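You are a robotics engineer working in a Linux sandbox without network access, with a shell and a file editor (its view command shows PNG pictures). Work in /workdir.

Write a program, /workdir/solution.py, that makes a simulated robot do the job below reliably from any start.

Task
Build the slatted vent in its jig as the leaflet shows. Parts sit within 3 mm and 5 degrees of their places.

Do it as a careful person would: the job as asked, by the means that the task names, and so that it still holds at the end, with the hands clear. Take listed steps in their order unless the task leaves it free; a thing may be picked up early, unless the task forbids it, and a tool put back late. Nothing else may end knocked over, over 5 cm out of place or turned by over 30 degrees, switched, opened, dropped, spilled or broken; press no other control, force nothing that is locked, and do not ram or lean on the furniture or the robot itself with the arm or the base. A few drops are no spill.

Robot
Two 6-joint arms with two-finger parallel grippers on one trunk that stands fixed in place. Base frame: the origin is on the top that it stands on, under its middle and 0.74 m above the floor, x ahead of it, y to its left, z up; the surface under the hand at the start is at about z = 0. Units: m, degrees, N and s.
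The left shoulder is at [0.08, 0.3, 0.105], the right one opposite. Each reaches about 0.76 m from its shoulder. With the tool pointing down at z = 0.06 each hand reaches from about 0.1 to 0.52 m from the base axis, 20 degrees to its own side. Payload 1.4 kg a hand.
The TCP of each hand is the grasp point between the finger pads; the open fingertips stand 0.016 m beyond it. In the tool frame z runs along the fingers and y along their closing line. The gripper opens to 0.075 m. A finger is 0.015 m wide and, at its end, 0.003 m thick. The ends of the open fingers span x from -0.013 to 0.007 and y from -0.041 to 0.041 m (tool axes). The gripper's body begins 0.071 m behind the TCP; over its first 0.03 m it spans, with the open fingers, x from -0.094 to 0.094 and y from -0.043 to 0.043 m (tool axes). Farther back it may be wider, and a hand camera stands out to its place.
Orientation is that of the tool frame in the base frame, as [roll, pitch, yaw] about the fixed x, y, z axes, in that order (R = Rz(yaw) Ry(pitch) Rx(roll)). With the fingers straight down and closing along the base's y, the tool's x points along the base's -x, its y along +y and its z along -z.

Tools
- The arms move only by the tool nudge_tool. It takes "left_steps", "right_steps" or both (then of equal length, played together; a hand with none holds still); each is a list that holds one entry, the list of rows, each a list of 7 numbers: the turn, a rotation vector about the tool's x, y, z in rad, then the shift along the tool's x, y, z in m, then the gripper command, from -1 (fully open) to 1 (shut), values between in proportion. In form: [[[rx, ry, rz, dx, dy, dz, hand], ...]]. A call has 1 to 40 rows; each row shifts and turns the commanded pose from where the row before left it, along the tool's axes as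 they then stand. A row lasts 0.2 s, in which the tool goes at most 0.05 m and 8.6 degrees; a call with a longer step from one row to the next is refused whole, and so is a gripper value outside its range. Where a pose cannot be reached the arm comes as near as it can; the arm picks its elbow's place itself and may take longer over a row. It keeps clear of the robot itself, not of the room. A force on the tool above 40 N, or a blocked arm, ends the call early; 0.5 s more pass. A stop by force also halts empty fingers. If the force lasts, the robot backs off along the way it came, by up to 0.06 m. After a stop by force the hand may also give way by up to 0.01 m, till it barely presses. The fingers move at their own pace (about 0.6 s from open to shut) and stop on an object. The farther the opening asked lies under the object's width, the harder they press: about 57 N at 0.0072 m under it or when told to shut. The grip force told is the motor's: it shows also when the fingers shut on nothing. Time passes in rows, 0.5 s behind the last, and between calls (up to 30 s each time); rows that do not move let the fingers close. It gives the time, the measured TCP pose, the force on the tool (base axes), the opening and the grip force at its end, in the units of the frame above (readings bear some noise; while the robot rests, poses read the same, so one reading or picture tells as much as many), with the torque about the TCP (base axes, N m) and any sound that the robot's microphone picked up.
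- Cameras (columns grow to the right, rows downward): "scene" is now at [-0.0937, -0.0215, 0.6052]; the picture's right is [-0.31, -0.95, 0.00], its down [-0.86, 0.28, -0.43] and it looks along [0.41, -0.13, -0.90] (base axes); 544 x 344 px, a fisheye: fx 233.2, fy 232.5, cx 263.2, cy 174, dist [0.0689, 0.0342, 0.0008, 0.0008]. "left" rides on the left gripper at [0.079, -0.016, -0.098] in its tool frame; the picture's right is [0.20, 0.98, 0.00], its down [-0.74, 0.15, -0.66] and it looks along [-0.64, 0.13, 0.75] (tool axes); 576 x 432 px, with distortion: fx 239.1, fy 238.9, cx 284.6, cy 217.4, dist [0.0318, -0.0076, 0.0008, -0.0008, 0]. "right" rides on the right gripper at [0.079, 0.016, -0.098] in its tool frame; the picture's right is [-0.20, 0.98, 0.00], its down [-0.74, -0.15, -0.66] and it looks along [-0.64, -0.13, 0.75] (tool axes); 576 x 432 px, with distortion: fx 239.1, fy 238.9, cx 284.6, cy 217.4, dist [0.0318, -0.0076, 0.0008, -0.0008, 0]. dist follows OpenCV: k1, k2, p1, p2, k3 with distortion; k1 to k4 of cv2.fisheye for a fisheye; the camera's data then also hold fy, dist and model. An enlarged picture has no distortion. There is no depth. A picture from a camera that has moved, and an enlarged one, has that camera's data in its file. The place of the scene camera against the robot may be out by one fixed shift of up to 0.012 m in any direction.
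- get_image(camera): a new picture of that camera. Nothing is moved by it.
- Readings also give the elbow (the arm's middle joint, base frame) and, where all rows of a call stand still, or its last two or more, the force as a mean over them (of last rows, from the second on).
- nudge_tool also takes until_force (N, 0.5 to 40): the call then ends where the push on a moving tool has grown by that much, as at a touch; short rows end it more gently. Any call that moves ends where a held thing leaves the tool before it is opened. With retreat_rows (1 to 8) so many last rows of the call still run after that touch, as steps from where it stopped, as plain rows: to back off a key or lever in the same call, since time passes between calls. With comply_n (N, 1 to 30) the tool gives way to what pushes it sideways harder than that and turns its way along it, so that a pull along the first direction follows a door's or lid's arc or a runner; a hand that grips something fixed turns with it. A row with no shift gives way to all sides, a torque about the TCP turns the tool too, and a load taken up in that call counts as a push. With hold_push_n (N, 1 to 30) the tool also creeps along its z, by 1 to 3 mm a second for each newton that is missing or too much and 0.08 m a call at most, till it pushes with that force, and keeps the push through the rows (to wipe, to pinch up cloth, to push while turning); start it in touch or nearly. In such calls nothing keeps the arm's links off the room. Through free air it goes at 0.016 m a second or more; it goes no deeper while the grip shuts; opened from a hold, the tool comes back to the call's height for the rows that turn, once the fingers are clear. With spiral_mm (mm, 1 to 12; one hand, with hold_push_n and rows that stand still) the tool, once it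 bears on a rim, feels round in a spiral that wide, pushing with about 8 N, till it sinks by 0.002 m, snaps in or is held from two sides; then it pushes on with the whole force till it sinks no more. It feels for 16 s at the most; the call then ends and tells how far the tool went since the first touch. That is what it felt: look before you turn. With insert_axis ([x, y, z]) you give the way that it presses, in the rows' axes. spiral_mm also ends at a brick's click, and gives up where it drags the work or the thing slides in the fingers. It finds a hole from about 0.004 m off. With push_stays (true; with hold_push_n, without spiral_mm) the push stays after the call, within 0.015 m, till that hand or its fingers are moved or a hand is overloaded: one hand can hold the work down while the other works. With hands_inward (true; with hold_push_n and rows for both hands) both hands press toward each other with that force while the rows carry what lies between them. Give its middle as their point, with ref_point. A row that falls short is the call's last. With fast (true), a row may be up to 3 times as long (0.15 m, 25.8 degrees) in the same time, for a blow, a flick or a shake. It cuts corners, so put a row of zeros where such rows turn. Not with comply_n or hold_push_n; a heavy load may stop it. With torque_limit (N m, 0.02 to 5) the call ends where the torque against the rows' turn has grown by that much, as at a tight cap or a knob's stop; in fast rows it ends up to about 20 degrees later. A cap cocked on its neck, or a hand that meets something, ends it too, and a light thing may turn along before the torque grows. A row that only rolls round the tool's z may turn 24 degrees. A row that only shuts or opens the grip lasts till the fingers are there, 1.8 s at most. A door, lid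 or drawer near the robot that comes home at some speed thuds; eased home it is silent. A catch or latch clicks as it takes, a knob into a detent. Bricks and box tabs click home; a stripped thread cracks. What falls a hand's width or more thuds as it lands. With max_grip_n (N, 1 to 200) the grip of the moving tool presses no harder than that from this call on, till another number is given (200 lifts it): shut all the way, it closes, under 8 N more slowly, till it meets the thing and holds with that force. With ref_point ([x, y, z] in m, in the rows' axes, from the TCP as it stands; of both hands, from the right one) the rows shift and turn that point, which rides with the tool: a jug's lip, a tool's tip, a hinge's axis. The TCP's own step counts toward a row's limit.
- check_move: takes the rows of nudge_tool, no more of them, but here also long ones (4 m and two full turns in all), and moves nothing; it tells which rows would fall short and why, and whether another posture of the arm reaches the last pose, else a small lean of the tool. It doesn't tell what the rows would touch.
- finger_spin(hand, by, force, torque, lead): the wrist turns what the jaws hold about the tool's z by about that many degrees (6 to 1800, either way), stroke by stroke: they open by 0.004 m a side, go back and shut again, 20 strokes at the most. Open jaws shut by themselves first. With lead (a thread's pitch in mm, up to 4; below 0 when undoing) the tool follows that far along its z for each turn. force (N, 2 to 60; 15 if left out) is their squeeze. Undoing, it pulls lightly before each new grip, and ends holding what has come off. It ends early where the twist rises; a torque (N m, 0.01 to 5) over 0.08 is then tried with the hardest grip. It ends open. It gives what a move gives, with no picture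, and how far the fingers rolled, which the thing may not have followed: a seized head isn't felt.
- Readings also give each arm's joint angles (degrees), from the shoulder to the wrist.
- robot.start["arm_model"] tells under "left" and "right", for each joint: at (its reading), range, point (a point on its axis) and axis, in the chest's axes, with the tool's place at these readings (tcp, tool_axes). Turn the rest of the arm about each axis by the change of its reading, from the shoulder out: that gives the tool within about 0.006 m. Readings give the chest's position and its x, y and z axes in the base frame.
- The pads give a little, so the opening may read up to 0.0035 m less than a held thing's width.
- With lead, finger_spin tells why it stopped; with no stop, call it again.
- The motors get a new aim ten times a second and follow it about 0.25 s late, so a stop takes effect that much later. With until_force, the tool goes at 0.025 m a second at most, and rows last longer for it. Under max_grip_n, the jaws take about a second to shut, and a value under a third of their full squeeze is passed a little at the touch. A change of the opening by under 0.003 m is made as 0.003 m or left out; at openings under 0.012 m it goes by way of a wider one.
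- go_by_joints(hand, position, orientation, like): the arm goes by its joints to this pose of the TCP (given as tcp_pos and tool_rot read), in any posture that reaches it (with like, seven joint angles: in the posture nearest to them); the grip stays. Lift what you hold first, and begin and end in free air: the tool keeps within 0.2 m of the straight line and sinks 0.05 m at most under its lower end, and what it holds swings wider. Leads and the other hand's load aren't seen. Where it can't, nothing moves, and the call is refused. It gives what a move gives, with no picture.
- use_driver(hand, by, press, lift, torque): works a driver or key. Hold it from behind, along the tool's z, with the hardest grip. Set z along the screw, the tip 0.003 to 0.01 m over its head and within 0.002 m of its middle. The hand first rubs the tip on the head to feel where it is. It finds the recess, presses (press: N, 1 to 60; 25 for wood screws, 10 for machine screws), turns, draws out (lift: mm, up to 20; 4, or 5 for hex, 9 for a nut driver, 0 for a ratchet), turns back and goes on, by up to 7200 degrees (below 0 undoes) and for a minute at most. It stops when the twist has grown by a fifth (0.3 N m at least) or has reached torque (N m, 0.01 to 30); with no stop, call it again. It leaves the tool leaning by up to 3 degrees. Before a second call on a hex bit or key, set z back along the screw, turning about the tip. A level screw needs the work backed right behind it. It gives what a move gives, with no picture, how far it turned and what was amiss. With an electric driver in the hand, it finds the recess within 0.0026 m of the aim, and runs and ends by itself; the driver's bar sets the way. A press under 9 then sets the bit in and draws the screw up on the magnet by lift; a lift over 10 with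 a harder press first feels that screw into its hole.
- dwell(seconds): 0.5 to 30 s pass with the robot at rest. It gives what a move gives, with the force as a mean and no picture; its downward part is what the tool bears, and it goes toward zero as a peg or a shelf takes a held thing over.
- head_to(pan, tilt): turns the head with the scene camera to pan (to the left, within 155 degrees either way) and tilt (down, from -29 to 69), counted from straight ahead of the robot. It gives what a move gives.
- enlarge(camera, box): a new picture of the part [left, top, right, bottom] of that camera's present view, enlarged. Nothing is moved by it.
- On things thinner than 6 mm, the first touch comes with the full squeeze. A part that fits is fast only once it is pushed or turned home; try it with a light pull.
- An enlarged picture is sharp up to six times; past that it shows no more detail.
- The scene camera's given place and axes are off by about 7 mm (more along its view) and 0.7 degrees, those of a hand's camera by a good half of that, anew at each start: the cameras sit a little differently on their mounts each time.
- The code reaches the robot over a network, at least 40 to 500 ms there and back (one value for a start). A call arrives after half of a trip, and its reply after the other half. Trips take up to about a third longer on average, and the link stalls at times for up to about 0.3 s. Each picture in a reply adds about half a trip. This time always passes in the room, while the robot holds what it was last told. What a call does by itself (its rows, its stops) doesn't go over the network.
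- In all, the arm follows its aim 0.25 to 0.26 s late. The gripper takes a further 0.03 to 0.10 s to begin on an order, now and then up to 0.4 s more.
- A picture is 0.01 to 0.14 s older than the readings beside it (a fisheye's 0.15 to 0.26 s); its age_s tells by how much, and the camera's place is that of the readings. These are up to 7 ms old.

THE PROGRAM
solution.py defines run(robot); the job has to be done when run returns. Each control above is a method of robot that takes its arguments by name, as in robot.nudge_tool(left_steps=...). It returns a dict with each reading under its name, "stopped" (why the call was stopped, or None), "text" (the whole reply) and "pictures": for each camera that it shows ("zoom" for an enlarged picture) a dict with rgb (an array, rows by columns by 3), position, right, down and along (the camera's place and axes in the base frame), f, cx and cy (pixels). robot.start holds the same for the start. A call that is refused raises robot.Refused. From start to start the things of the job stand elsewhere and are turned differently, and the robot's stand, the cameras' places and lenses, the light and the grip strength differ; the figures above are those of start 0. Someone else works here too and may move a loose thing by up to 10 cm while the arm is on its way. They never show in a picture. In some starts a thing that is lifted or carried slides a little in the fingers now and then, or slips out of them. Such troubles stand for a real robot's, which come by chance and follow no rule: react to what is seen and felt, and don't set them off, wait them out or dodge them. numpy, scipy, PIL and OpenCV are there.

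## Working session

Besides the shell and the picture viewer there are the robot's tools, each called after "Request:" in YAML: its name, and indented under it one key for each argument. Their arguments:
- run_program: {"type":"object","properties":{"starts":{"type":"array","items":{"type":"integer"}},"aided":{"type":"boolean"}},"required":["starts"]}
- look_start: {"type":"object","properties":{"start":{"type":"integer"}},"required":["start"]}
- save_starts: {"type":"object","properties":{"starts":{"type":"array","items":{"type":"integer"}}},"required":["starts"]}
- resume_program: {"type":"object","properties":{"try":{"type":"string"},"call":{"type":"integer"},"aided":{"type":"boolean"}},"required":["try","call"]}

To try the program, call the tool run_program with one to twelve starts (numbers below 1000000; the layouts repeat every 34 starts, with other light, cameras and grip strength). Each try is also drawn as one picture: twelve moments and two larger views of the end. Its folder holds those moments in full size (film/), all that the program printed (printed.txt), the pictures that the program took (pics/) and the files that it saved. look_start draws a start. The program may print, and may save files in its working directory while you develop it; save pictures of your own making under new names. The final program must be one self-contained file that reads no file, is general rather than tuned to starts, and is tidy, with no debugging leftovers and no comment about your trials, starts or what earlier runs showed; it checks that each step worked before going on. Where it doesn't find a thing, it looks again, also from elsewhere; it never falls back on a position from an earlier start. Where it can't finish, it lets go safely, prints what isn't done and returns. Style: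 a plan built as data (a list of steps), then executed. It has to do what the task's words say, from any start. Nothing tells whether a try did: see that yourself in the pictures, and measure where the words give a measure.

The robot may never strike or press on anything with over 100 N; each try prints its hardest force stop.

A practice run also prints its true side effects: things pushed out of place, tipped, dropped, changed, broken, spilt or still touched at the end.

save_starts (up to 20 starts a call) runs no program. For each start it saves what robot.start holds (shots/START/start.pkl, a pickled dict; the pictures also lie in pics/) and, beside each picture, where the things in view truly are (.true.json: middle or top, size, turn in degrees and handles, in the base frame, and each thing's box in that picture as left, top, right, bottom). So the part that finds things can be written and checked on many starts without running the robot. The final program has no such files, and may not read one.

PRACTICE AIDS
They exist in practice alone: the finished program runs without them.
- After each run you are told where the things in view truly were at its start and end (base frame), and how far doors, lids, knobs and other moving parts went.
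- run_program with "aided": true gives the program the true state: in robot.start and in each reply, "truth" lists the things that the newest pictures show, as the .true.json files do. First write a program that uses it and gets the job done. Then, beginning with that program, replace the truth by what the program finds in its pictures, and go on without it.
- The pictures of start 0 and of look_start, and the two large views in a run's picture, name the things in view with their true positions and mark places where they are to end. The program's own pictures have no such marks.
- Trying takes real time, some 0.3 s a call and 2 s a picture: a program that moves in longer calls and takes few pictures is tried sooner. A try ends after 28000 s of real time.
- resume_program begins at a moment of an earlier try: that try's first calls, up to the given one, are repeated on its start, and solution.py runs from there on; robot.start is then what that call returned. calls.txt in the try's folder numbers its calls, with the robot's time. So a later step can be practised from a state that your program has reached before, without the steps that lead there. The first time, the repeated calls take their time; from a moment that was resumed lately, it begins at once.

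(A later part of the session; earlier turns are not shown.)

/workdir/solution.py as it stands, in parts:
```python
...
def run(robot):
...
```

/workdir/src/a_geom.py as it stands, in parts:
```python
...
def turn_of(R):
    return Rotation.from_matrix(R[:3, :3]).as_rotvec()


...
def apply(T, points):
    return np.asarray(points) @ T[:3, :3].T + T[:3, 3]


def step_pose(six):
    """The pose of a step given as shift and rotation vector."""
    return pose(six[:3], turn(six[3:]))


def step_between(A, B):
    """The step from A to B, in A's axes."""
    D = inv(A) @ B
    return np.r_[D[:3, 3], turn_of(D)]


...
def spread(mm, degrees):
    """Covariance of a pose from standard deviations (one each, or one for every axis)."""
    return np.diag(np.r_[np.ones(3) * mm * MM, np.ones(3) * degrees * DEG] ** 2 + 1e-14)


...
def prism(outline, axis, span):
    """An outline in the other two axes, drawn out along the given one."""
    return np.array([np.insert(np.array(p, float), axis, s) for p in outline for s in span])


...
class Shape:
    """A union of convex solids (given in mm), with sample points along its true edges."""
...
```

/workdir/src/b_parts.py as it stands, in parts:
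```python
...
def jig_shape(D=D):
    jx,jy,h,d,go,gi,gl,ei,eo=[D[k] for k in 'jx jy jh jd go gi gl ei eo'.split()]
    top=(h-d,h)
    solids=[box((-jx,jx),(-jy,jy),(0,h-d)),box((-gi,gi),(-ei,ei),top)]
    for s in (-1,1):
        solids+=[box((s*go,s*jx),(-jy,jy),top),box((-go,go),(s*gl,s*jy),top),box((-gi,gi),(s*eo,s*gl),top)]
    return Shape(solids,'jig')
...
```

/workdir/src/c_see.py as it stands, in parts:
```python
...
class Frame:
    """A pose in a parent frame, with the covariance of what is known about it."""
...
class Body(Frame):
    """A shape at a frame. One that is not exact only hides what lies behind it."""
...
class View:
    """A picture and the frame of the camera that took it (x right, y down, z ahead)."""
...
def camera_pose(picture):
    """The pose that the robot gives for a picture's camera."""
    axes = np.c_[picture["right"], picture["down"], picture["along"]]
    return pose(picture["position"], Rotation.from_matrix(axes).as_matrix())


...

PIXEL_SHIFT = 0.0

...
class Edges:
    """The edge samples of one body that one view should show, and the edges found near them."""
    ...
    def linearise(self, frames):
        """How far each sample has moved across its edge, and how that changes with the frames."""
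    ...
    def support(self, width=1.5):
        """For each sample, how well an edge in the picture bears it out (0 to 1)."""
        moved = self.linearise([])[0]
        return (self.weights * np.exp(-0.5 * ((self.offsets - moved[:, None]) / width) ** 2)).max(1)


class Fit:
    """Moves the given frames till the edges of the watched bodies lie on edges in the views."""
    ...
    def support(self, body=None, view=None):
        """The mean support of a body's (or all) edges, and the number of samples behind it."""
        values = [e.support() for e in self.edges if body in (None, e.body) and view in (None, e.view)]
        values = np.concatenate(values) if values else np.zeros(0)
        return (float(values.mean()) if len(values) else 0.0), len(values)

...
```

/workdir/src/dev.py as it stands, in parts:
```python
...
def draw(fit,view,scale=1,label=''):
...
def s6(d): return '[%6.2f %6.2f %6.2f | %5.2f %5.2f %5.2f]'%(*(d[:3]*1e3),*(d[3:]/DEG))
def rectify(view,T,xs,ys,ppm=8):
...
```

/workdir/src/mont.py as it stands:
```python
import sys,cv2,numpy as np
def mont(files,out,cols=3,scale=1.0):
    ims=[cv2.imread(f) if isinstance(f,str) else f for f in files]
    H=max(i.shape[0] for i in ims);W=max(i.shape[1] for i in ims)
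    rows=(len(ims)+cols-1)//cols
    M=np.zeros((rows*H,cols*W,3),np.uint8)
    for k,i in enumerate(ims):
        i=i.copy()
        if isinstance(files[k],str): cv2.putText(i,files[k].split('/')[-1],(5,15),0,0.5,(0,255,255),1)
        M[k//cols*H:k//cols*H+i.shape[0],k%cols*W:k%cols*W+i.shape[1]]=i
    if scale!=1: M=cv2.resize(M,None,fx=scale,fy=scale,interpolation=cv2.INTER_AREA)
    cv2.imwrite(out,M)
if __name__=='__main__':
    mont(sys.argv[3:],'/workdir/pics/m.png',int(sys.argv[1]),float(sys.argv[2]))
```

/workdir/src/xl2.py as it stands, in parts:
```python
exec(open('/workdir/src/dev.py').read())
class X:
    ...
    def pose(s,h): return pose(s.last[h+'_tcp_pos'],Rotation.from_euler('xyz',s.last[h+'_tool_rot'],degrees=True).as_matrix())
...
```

View /workdir/pics/m.png

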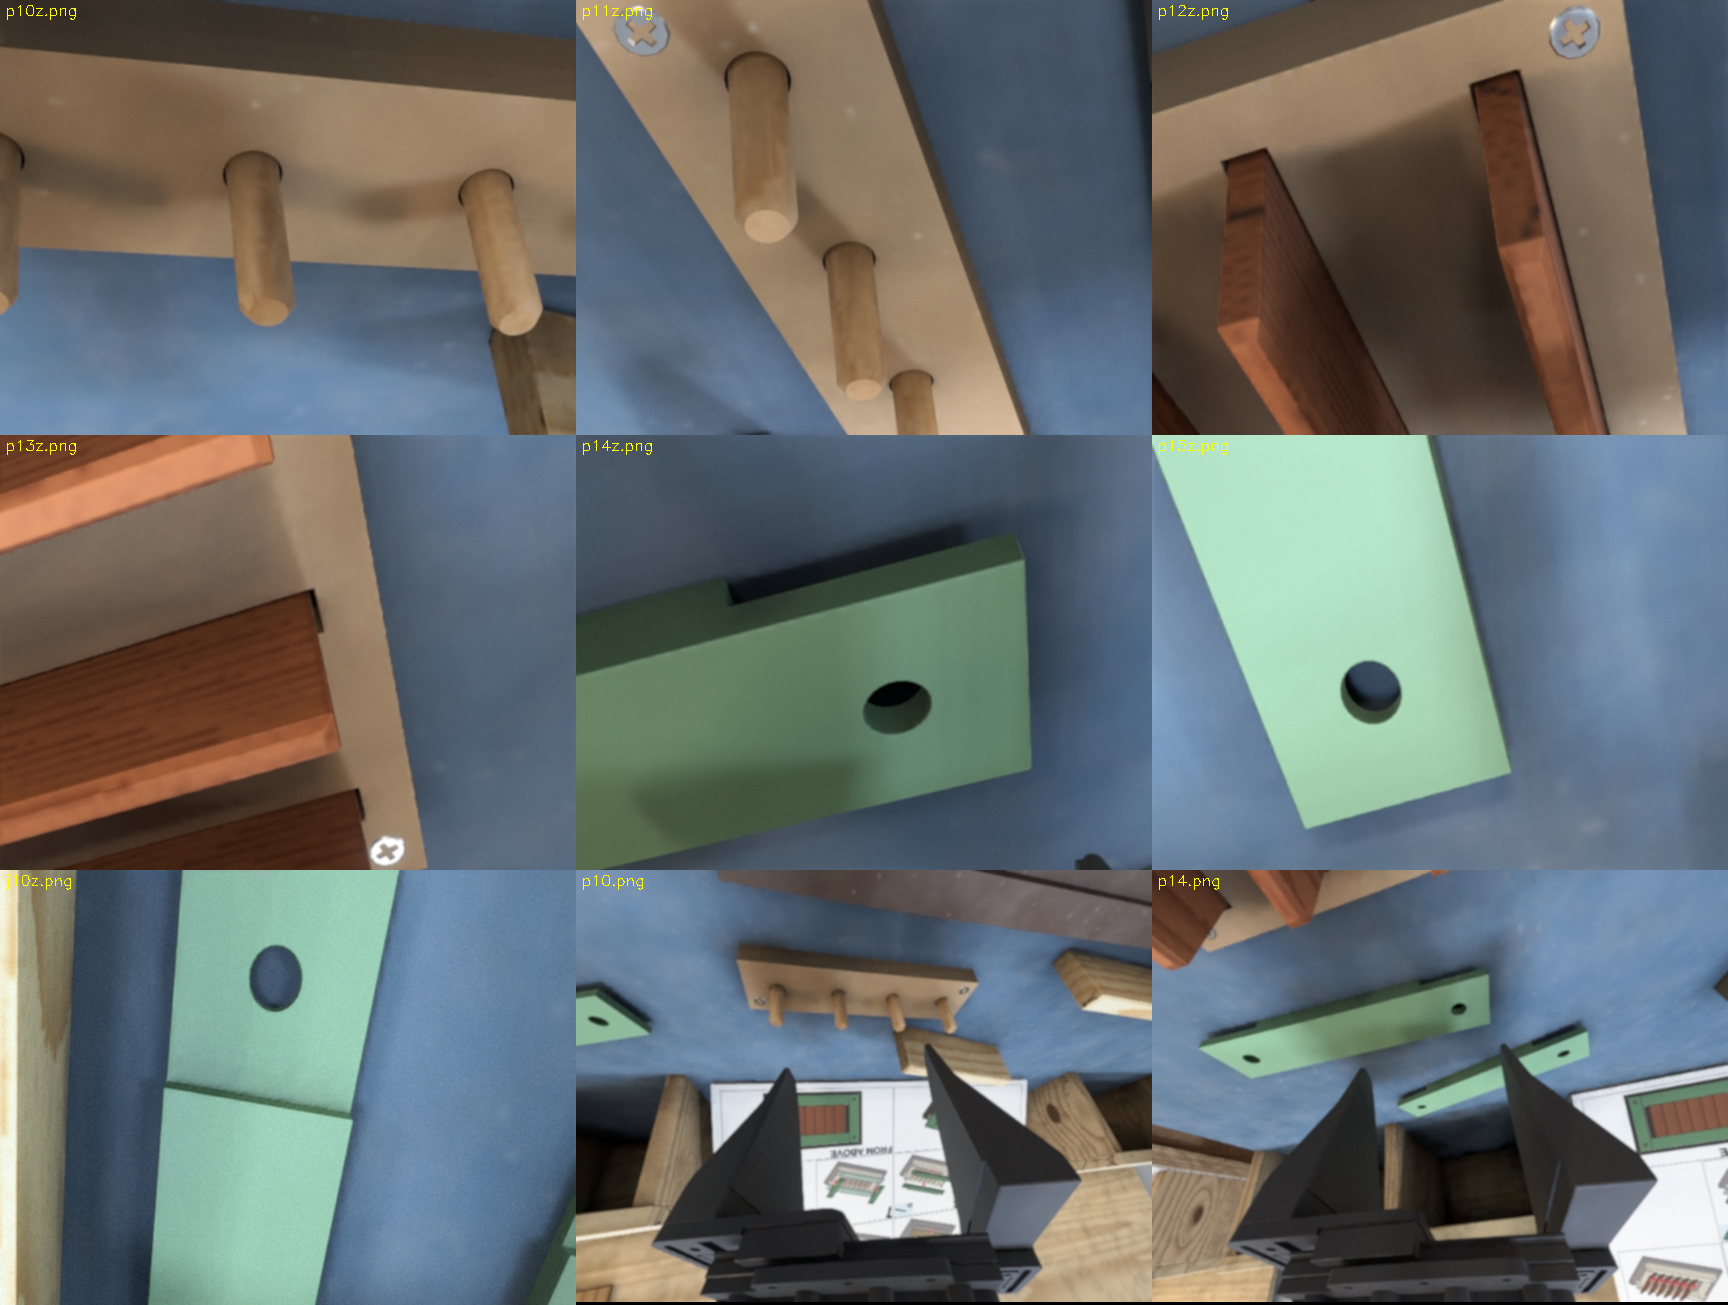

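```bash
cd /workdir; cat > /tmp/ba.py <<'E'
exec(open('/workdir/src/dev.py').read())
from scipy.spatial import cKDTree
L=pickle.load(open('/tmp/L6.pkl','rb'))
L5={'o'+l['tag']:l for l in pickle.load(open('/workdir/runs/005_start0/log.pkl','rb'))}
L.update(L5)
D=dict(jx=99,jy=165.3,jh=16,jd=6,go=78.7,gi=59.7,gl=146.5,ei=115.8,eo=129.7,
 hi=115.9,ho=128.5,hd=6,hx=136.6,hr=4.3,m0=-65.25,mp=34,sw=6.6,sl=53.8,
 bl=65.5,bc=1.5,bv=1.5,cl=65.5,cc=1.0,cv=1.5,dc=1.3,dv=2.0,
 ll=154.6,lx=136.6,lr=4.6,lp=118.4,sl2=87,sx=69,sr=4.6,sp=50.8,
 rx=76,ry=113,rh=12,kx=18,ky=75.5,kh=16)
try: D.update(json.load(open('/tmp/D.json')))
except Exception: pass
def jamb(D,s):
    hi,ho,y=D['hi'],D['ho'],(s*(9-D['hd']),s*9)
    S=[box((-145,145),(-9*s,y[0]),(-23,23)),box((-145,-ho),y,(-23,23)),box((ho,145),y,(-23,23))]
    w=D['sw']/2**.5; out=[]
    ms=[D['m0']+D['mp']*k for k in range(6)]
    l=D['sl']/2**.5
    fu=lambda m:(m-l-w/2,23-l+w/2); fl=lambda m:(m-l+w/2,23-l-w/2)
    zl=23-l-w/2
    P=[[(-hi,23),(ms[0]-w,23),(ms[0]-w-23+zl,zl),(-hi,zl)]]
    for a,b in zip(ms,ms[1:]): P.append([(a+w,23),(b-w,23),(b-w-23+zl,zl),fl(a)])
    P.append([(ms[-1]+w,23),(hi,23),(hi,zl),fl(ms[-1])])
    for m in ms: P.append([fu(m),fl(m),(m-w-23+zl,zl)])
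    P.append([(-hi,zl),(hi,zl),(hi,-23),(-hi,-23)])
    return Shape(S+[prism(p,1,y) for p in P],'pine',[((x,0,23),D['hr'],1) for x in(-D['hx'],D['hx'])],3)
def taper(hl,ht,hh,c,v): return np.vstack([box((-hl,hl),(-ht,ht),(v-hh,hh-v)),box((c-hl,hl-c),(c-ht,ht-c),(-hh,hh))])
def dowel(D):
    a=np.arange(16)*np.pi/8
    return Shape([np.vstack([np.c_[r*np.cos(a),r*np.sin(a),np.full(16,z)] for r,z in[(4.04,19-D['dv']),(4.04,D['dv']-19),(4-D['dc'],19),(4-D['dc'],-19)]])],'pine',pitch=2)
def facing(l,x,r,p,s): return Shape([box((-l,l),(-18,18),(0,6*s)),box((-p,p),(-18,18),(0,-6*s))],'green',[((u,0,max(0,6*s)),r,1) for u in(-x,x)])
MK={'jig':jig_shape,'nj':lambda D:jamb(D,1),'fj':lambda D:jamb(D,-1),'eb':lambda D:Shape([taper(D['bl'],6,23,D['bc'],D['bv'])],'pine',pitch=3),
 'sl':lambda D:Shape([taper(D['cl'],3,24,D['cc'],D['cv'])],'cedar',pitch=3),'dw':dowel,'lf':lambda D:facing(D['ll'],D['lx'],D['lr'],D['lp'],-1),'sf':lambda D:facing(D['sl2'],D['sx'],D['sr'],D['sp'],1),
 'rack':lambda D:Shape([box((-D['rx'],D['rx']),(-D['ry'],D['ry']),(0,D['rh']))],'holder'),'block':lambda D:Shape([box((-D['kx'],D['kx']),(-D['ky'],D['ky']),(0,D['kh']))],'holder')}
OWN={'jig':'jx jy jh go gi gl ei eo','nj':'hi ho hd hx hr m0 mp sw sl','fj':'hi ho hd hx hr m0 mp sw sl','eb':'bl bc bv','sl':'cl cc cv','dw':'dc dv','lf':'ll lx lr lp','sf':'sl2 sx sr sp','rack':'rx ry rh','block':'kx ky kh'}
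keys=list(D)
SH={k:f(D) for k,f in MK.items()}
B=[]
def add(k,x,y,z,yaw,s=0.4,a=0.4): B.append(Body(k,SH[k],pose((x*MM,y*MM,z*MM))@rot('z',yaw),cov=spread((s,s,0.01),(0.01,0.01,a))))
add('jig',313.5,0,0,0,2,0.05);add('nj',288,210,23,179);add('fj',324,273,23,-2);add('eb',436,107,23,86);add('eb',526,12,23,77);add('lf',365,322,6,0);add('lf',383,402,6,-3);add('sf',428,-404,6,88);add('sf',525,-328,6,-73)
for k in range(6): add('sl',288,-217-38*k,28,0,0.3,0.1)
for k in range(4): add('dw',465,-35-38*k,22,0,0.3,0.01)
add('rack',288,-312,0,0,0.3,0.01); add('block',465,-92,0,0,0.3,0.01)
groups=[['j%d'%k,'j%dz'%k] for k in range(11)]+[['p%d'%k,'p%dz'%k] for k in range(10,16)]+[['o'+t,'o'+t+'z'] for t in 'l0 l1 l2 l4 r0 r1 r2 r3 l11 l5'.split()]+[['os%d'%k for k in range(1,7)]]
V=[];C=[]
for g in groups:
    p=L[g[0]]['pic'];h=L[g[0]]['cam']
    E={'left':np.r_[.004,.003,-.006,0.5*DEG,-0.8*DEG,1.8*DEG],'right':np.r_[.007,-.002,.003,1*DEG,-3.4*DEG,3.3*DEG],'scene':np.zeros(6)}[h]
    cam=Frame(camera_pose(p)@step_pose(E),cov=spread(6,1.2)); vs=[View(L[t]['pic'],cam) for t in g]
    if h!='scene': Fit(vs[:1],B,B,[cam]).run((20,6),search=True)
    f=Fit(vs,B,B,[cam]).run((40,8) if h=='scene' else (8,4),search=h=='scene')
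    print(g[0],'%.2f %d'%f.support(),s6(step_between(camera_pose(p),cam.T)))
    V+=vs;C.append(cam)
frames=C+B;T0=[f.T.copy() for f in frames]
for it in range(5):
    SH={k:f(D) for k,f in MK.items()}
    for b in B:b.shape=SH[b.name]
    dP={}
    for k in MK:
        for q in OWN[k].split():
            s=MK[k]({**D,q:D[q]+0.01}); i=cKDTree(s.points).query(SH[k].points)[1]; d=(s.points[i]-SH[k].points)/(0.01*MM); d[np.abs(d).max(1)>10]=0; dP[k,q]=d
    E=[e for e in (Edges(v,b,B,4) for v in V for b in B) if e.count]
    n=6*len(frames)+len(keys)+2;H=np.zeros((n,n));g=np.zeros(n)
    for e in E:
        mv,J=e.linearise([e.view.camera,e.body]); idx=cKDTree(e.body.shape.points).query(e.points)[1]
        own=OWN[e.body.name].split()
        full='model' in e.view.lens
        J=np.c_[J,np.array([(J[:,6:9]*dP[e.body.name,q][idx]).sum(1)*MM for q in own]).T,e.normal*full]
        ii=np.r_[6*frames.index(e.view.camera)+np.arange(6),6*frames.index(e.body)+np.arange(6),[6*len(frames)+keys.index(q) for q in own],n-2,n-1].astype(int)
        odds=e.weights*np.exp(-0.5*(e.offsets/[2.5,2,1.5,1.2,1.2][it])**2);sh=odds/(odds.sum(1,keepdims=True)+0.08)*(0.3 if full else 1)
        H[np.ix_(ii,ii)]+=J.T@(J*sh.sum(1)[:,None]);g[ii]+=J.T@(sh*e.offsets).sum(1)
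    for k,f in enumerate(frames):
        P=np.linalg.inv(f.cov);H[6*k:6*k+6,6*k:6*k+6]+=P;g[6*k:6*k+6]+=P@step_between(f.T,T0[k])
    H[6*len(frames):,6*len(frames):]+=np.eye(len(keys)+2)
    s=np.linalg.solve(H,g)
    for k,f in enumerate(frames): f.T=f.T@step_pose(s[6*k:6*k+6])
    for k,q in enumerate(keys): D[q]+=s[6*len(frames)+k]
    print('pix shift full',s[-2:])
print({k:round(float(v),2) for k,v in D.items()})
json.dump({k:float(v) for k,v in D.items()},open('/tmp/D.json','w'))
for b in B: print(b.name,b.T[:3,3]*1e3,'%.2f'%(turn_of(b.T)[2]/DEG),end='; ')
f=Fit(V,B,B,[]).run((4,))
pick=['j2z','j6z','j9z','j8z','p11z','p12z','p14z','ol4z','os2']
tags=[t for g in groups for t in g]
mont([draw(f,V[tags.index(t)],label=t) for t in pick],'/workdir/pics/m.png',3)
pickle.dump({t:v.camera.T for t,v in zip(tags,V)},open('/tmp/cams.pkl','wb'))
E
time python3 /tmp/ba.py
```

```text
j0 0.44 1736 [  6.24   0.30  -6.23 | -0.39 -1.11  1.25]
j1 0.45 1731 [  7.04   0.46  -8.79 | -0.15 -1.37  1.52]
j2 0.44 1615 [  7.44   1.05  -9.13 | -0.12 -1.48  1.46]
j3 0.46 1577 [  4.92  -0.85  -6.19 | -0.80 -1.10  1.22]
j4 0.52 1405 [  5.44   0.60  -9.47 | -0.26 -1.13  1.42]
j5 0.26 2448 [  3.14   4.10  -5.64 |  0.71 -0.26  1.76]
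j6 0.28 2436 [  5.43   4.43  -6.25 |  0.32 -0.61  1.65]
j7 0.32 2266 [  1.35   6.16  -4.82 |  1.07 -0.36  2.18]
j8 0.51 1064 [  3.07   2.43  -6.37 |  0.62 -1.07  1.97]
j9 0.38 2294 [  1.52   4.98  -4.74 |  0.72 -0.65  2.06]
j10 0.48 1098 [  1.15   0.32  -7.38 | -0.22 -0.90  1.74]
p10 0.41 834 [  7.70   1.17   3.53 |  1.72 -2.76  3.14]
p11 0.39 1875 [ 11.40  -3.09   0.80 |  0.58 -2.61  3.73]
p12 0.38 1982 [  7.02  -1.50   5.49 |  0.82 -3.20  2.99]
p13 0.38 2269 [ 10.82  -2.89   1.29 |  0.82 -2.59  3.69]
p14 0.64 390 [ 10.89   0.61   4.87 |  1.23 -2.55  3.44]
p15 0.36 2392 [  9.54  -3.77   1.91 |  0.14 -2.25  4.29]
ol0 0.46 1968 [  1.70  -1.30  -3.31 | -0.97 -0.31  2.07]
ol1 0.34 1961 [  3.55   1.96  -2.81 |  0.18 -0.06  2.13]
ol2 0.24 2284 [  0.97   1.30  -1.90 |  0.33  0.08  2.78]
ol4 0.42 2440 [  1.53  -0.48  -4.91 | -0.71 -0.43  2.24]
or0 0.33 3038 [ 10.16  -3.72   1.88 |  0.68 -2.56  4.11]
or1 0.37 2257 [  8.08  -7.27   1.43 |  0.62 -2.70  3.47]
or2 0.43 1756 [  7.83   1.67   8.15 |  0.47 -3.84  2.69]
or3 0.40 2042 [  4.59  -2.76   2.77 |  1.30 -3.18  3.32]
ol11 0.51 1377 [  8.61   1.74  -6.48 |  0.02 -1.60  1.43]
ol5 0.28 3081 [  3.63   3.57  -6.03 | -0.10 -0.57  1.71]
os1 0.55 5182 [ 15.18   1.81  -0.10 |  0.60 -0.41  0.24]
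pix shift full [-0.27 -0.18]
pix shift full [-0.25 -0.21]
pix shift full [-0.23 -0.22]
pix shift full [-0.23 -0.2 ]
pix shift full [-0.23 -0.19]
{'jx': 98.07, 'jy': 165.33, 'jh': 17.61, 'jd': 6.0, 'go': 78.75, 'gi': 59.58, 'gl': 145.97, 'ei': 115.45, 'eo': 129.07, 'hi': 115.73, 'ho': 128.62, 'hd': 5.96, 'hx': 136.65, 'hr': 4.27, 'm0': -65.69, 'mp': 34.03, 'sw': 6.65, 'sl': 51.92, 'bl': 65.61, 'bc': 1.02, 'bv': 1.58, 'cl': 65.36, 'cc': 1.11, 'cv': 2.16, 'dc': 1.08, 'dv': 1.8, 'll': 154.37, 'lx': 136.38, 'lr': 4.67, 'lp': 117.88, 'sl2': 87.19, 'sx': 69.22, 'sr': 4.64, 'sp': 50.71, 'rx': 76.14, 'ry': 113.89, 'rh': 15.74, 'kx': 18.1, 'ky': 76.37, 'kh': 13.92}
jig [311.98   0.26  -0.  ] -0.01; nj [287.92 210.91  23.02] 178.68; fj [323.54 273.93  23.  ] -2.18; eb [435.95 107.5   23.  ] 85.57; eb [525.9   12.38  22.99] 76.81; lf [364.7  322.62   5.99] -0.12; lf [382.89 402.13   6.  ] -3.33; sf [ 427.83 -404.53    6.  ] 87.98; sf [ 525.64 -328.37    6.  ] -72.62; sl [ 287.84 -217.14   28.  ] 0.02; sl [ 287.87 -255.24   28.  ] -0.02; sl [ 287.92 -293.36   28.  ] -0.03; sl [ 288.02 -331.41   28.  ] -0.04; sl [ 288.04 -369.6    28.  ] -0.02; sl [ 287.85 -407.46   28.  ] -0.09; dw [465.09 -34.84  22.  ] -0.00; dw [465.19 -72.79  22.  ] 0.00; dw [ 465.17 -110.88   22.  ] 0.00; dw [ 465.18 -148.95   22.  ] -0.00; rack [ 287.98 -312.07   -0.  ] -0.00; block [465.24 -91.73   0.  ] -0.00; 
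real	0m35.483s
user	0m42.268s
sys	0m0.740s
```

View /workdir/pics/m.png

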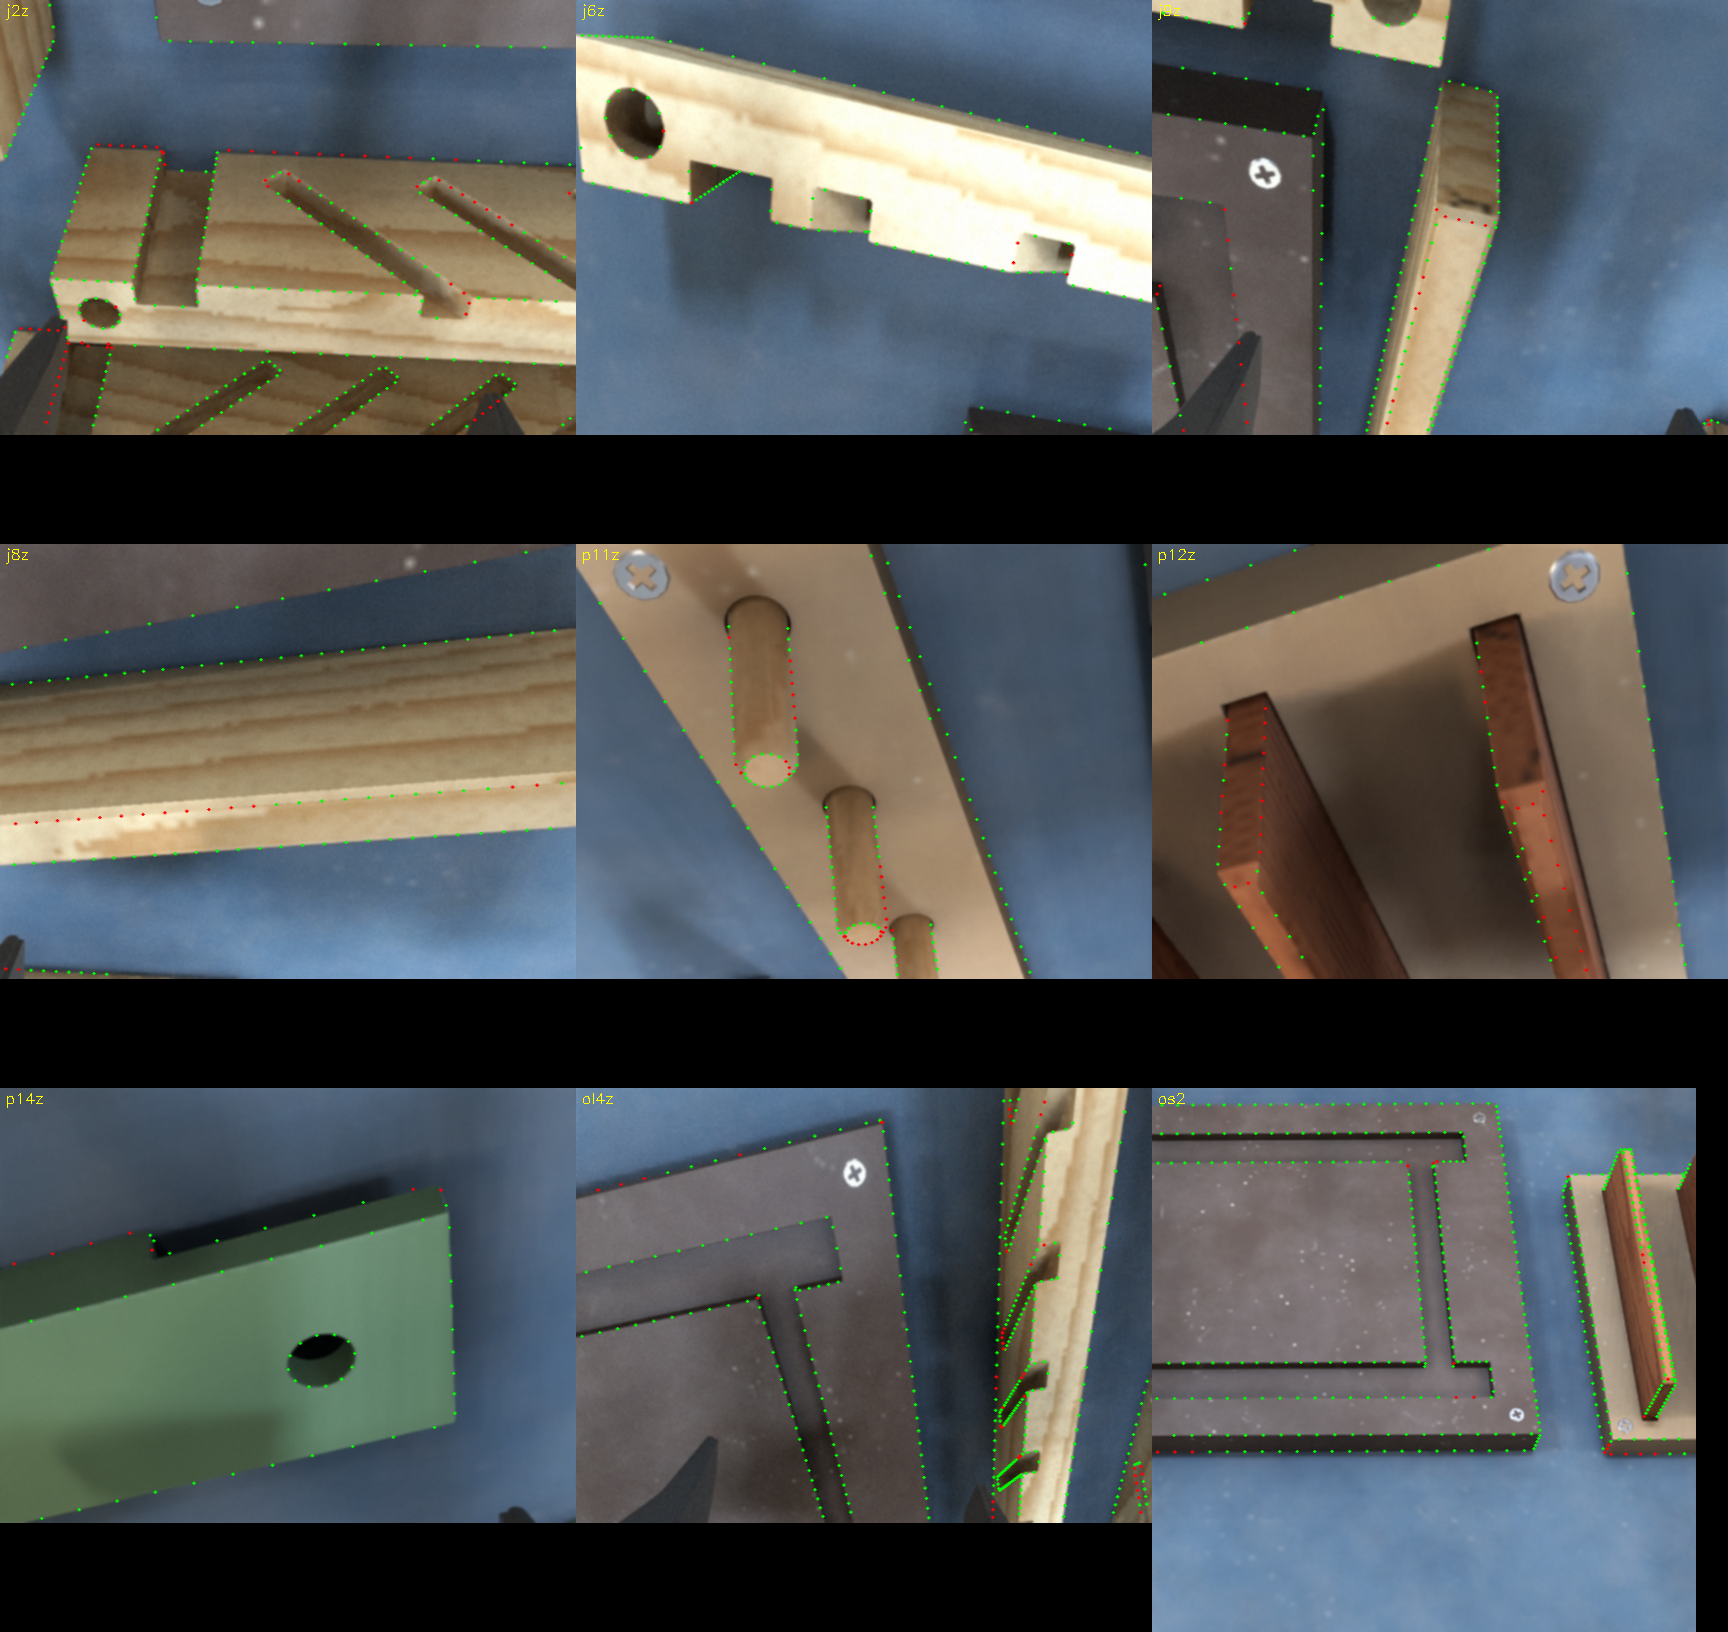

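```bash
cd /workdir; sed -i 's/^PIXEL_SHIFT = 0.0/PIXEL_SHIFT = -0.5/' src/c_see.py; python3 - <<'E'
s=open('/tmp/ba.py').read()
s=s.replace("box((-145,145),(-9*s,y[0]),(-23,23)),box((-145,-ho),y,(-23,23)),box((ho,145),y,(-23,23))","box((-D['jl'],D['jl']),(-9*s,y[0]),(-23,23)),box((-D['jl'],-ho),y,(-23,23)),box((ho,D['jl']),y,(-23,23))").replace("D=dict(jx","D=dict(jl=145.1,jx").replace("'hi ho hd","'jl hi ho hd").replace("add('jig',313.5","add('jig',312").replace("288,210,23,179","288,210.4,23,178.7").replace("324,273,23,-2","323.7,273.4,23,-2.2").replace("B,4) for v in V","B,6 if it<2 else 4) for v in V")
open('/tmp/ba.py','w').write(s)
E
python3 /tmp/ba.py | tail -4; cat > /tmp/t5.py <<'E'
exec(open('/workdir/src/dev.py').read())
D.update(json.load(open('/tmp/D.json')))
L=pickle.load(open('/tmp/L6.pkl','rb'))
jig=Body('jig',jig_shape(),pose((0.312,0,0)))
p=L['sjig']['pic'];sc=Frame(camera_pose(p),cov=spread(8,1)); f=Fit([View(p,sc)],[jig],[jig],[sc]).run((40,8,4),search=True);print(f.support(),s6(step_between(camera_pose(p),sc.T)))
out={}
for h in 'lr':
  for k in range(10):
    p=L[f'g{h}{k}']['pic']
    E={'l':np.r_[.004,.003,-.006,0.5*DEG,-0.8*DEG,1.8*DEG],'r':np.r_[.007,-.002,.003,1*DEG,-3.4*DEG,3.3*DEG]}[h]
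    cam=Frame(camera_pose(p)@step_pose(E),cov=spread(6,1.2))
    f=Fit([View(p,cam)],[jig],[jig],[cam]).run((20,6,4),search=True); print(h,k,'%.2f %d'%f.support(),s6(step_between(camera_pose(p),cam.T)),L[f'g{h}{k}']['rep'][{'l':'left','r':'right'}[h]+'_width'])
    out[f'g{h}{k}']=cam.T; out[f'g{h}{k}s']=sc.T
pickle.dump(out,open('/tmp/gc.pkl','wb'))
MO={'l':np.array([[0.2026,-0.7388,-0.6427,0.0777],[0.9793,0.1514,0.1347,-0.0151],[-0.0022,-0.6567,0.7542,-0.0989],[0,0,0,1]])}
# side view of the near finger, rectified in the tool's x-z plane
R=[]
for t,y in(('gl8',0.0375),('gl9',0.0095),('gl0',0.0375)):
    T=out[t]@inv(MO['l']); s=np.sign(apply(inv(T),sc.T[:3,3])[1])
    R.append(rectify(View(L[t+'s']['pic'],sc),T@pose((0,s*y,0))@rot('x',90)@rot('x',180),(-110,30),(-25,110),4))
mont(R,'/workdir/pics/m2.png',3)
mont([cv2.resize(cv2.convertScaleAbs(L[t]['pic']['rgb'][130:,:,::-1],alpha=1.8),None,fx=1.5,fy=1.5,interpolation=cv2.INTER_CUBIC) for t in('gl8','gl2','gr8','gr5')],'/workdir/pics/m3.png',2)
E
python3 /tmp/t5.py
```

```text
pix shift full [-0.    0.06]
pix shift full [-0.    0.07]
{'jl': 145.64, 'jx': 98.38, 'jy': 165.67, 'jh': 17.74, 'jd': 6.0, 'go': 79.0, 'gi': 59.76, 'gl': 146.31, 'ei': 115.7, 'eo': 129.38, 'hi': 116.2, 'ho': 129.12, 'hd': 5.95, 'hx': 137.21, 'hr': 4.29, 'm0': -65.95, 'mp': 34.17, 'sw': 6.68, 'sl': 52.05, 'bl': 65.81, 'bc': 0.97, 'bv': 1.56, 'cl': 65.5, 'cc': 1.09, 'cv': 2.21, 'dc': 1.07, 'dv': 1.76, 'll': 154.98, 'lx': 136.87, 'lr': 4.68, 'lp': 118.32, 'sl2': 87.27, 'sx': 69.27, 'sr': 4.64, 'sp': 50.75, 'rx': 76.33, 'ry': 113.79, 'rh': 15.73, 'kx': 18.15, 'ky': 76.54, 'kh': 13.95}
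jig [311.73   0.54  -0.  ] -0.00; nj [287.63 211.74  23.02] 178.73; fj [323.34 274.98  23.  ] -2.13; eb [436.12 108.    22.99] 85.55; eb [526.42  12.76  23.  ] 76.73; lf [364.59 323.82   5.99] -0.07; lf [382.77 403.47   6.  ] -3.25; sf [ 427.88 -405.04    6.  ] 87.98; sf [ 525.77 -328.71    6.  ] -72.77; sl [ 287.57 -217.35   28.  ] 0.04; sl [ 287.66 -255.54   28.  ] 0.00; sl [ 287.71 -293.78   28.  ] -0.01; sl [ 287.87 -331.94   28.  ] -0.05; sl [ 287.84 -370.08   28.  ] -0.03; sl [ 287.69 -407.99   28.  ] -0.13; dw [465.3 -34.6  22. ] -0.00; dw [465.44 -72.65  22.  ] 0.00; dw [ 465.42 -110.83   22.  ] 0.00; dw [ 465.44 -149.01   22.  ] -0.00; rack [ 287.74 -312.16   -0.  ] -0.00; block [465.46 -91.63   0.  ] -0.00; (0.6446378327592601, 472) [ 12.53  -0.24  -4.16 |  0.44 -0.25  0.25]
l 0 0.46 278 [  4.87   2.21  -8.14 |  1.07 -0.66  1.73] 0.0749
l 1 0.50 276 [  4.61   2.73  -7.25 |  1.10 -0.63  1.81] 0.0
l 2 0.41 322 [  1.38   1.05  -5.66 |  0.46 -0.56  2.65] 0.0382
l 3 0.54 262 [  3.08  -0.89  -7.40 | -0.34 -0.80  2.34] 0.0749
l 4 0.56 260 [  2.91  -0.44  -7.15 | -0.34 -0.77  2.29] 0.0
l 5 0.58 265 [  4.51  -1.51  -6.03 | -0.27 -0.41  2.36] 0.0558
l 6 0.48 254 [  5.70  -1.35  -4.84 | -0.95 -1.31  1.35] 0.0749
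l 7 0.47 336 [  5.29   5.34  -6.13 |  1.43 -1.28  1.18] 0.0749
l 8 0.54 271 [  3.22   2.45  -6.53 |  1.14 -0.93  1.83] 0.0749
l 9 0.54 269 [  3.25   2.44  -6.47 |  1.13 -0.96  1.88] 0.0191
r 0 0.39 283 [  9.44  -5.04  -2.70 |  1.54 -2.70  4.05] 0.0749
r 1 0.44 282 [  9.17  -4.86  -2.59 |  1.56 -2.71  4.06] 0.0
r 2 0.43 351 [  7.08  -2.75   1.23 |  1.50 -2.93  2.91] 0.0382
r 3 0.51 243 [  6.72   0.27   4.48 |  1.00 -3.47  2.43] 0.0749
r 4 0.53 242 [  7.08   0.55   4.53 |  0.96 -3.51  2.44] 0.0
r 5 0.50 237 [  7.68   2.18   4.16 |  0.91 -3.88  2.70] 0.0565
r 6 0.50 236 [ 10.31   2.08  10.50 | -0.12 -3.63  2.65] 0.0749
r 7 0.38 340 [ 16.06  -6.29   0.12 |  0.66 -2.21  4.39] 0.0749
r 8 0.46 272 [ 10.84  -2.84  -2.37 |  1.41 -2.81  3.96] 0.0749
r 9 0.46 272 [ 10.95  -2.71  -2.12 |  1.42 -2.84  3.91] 0.0187
```

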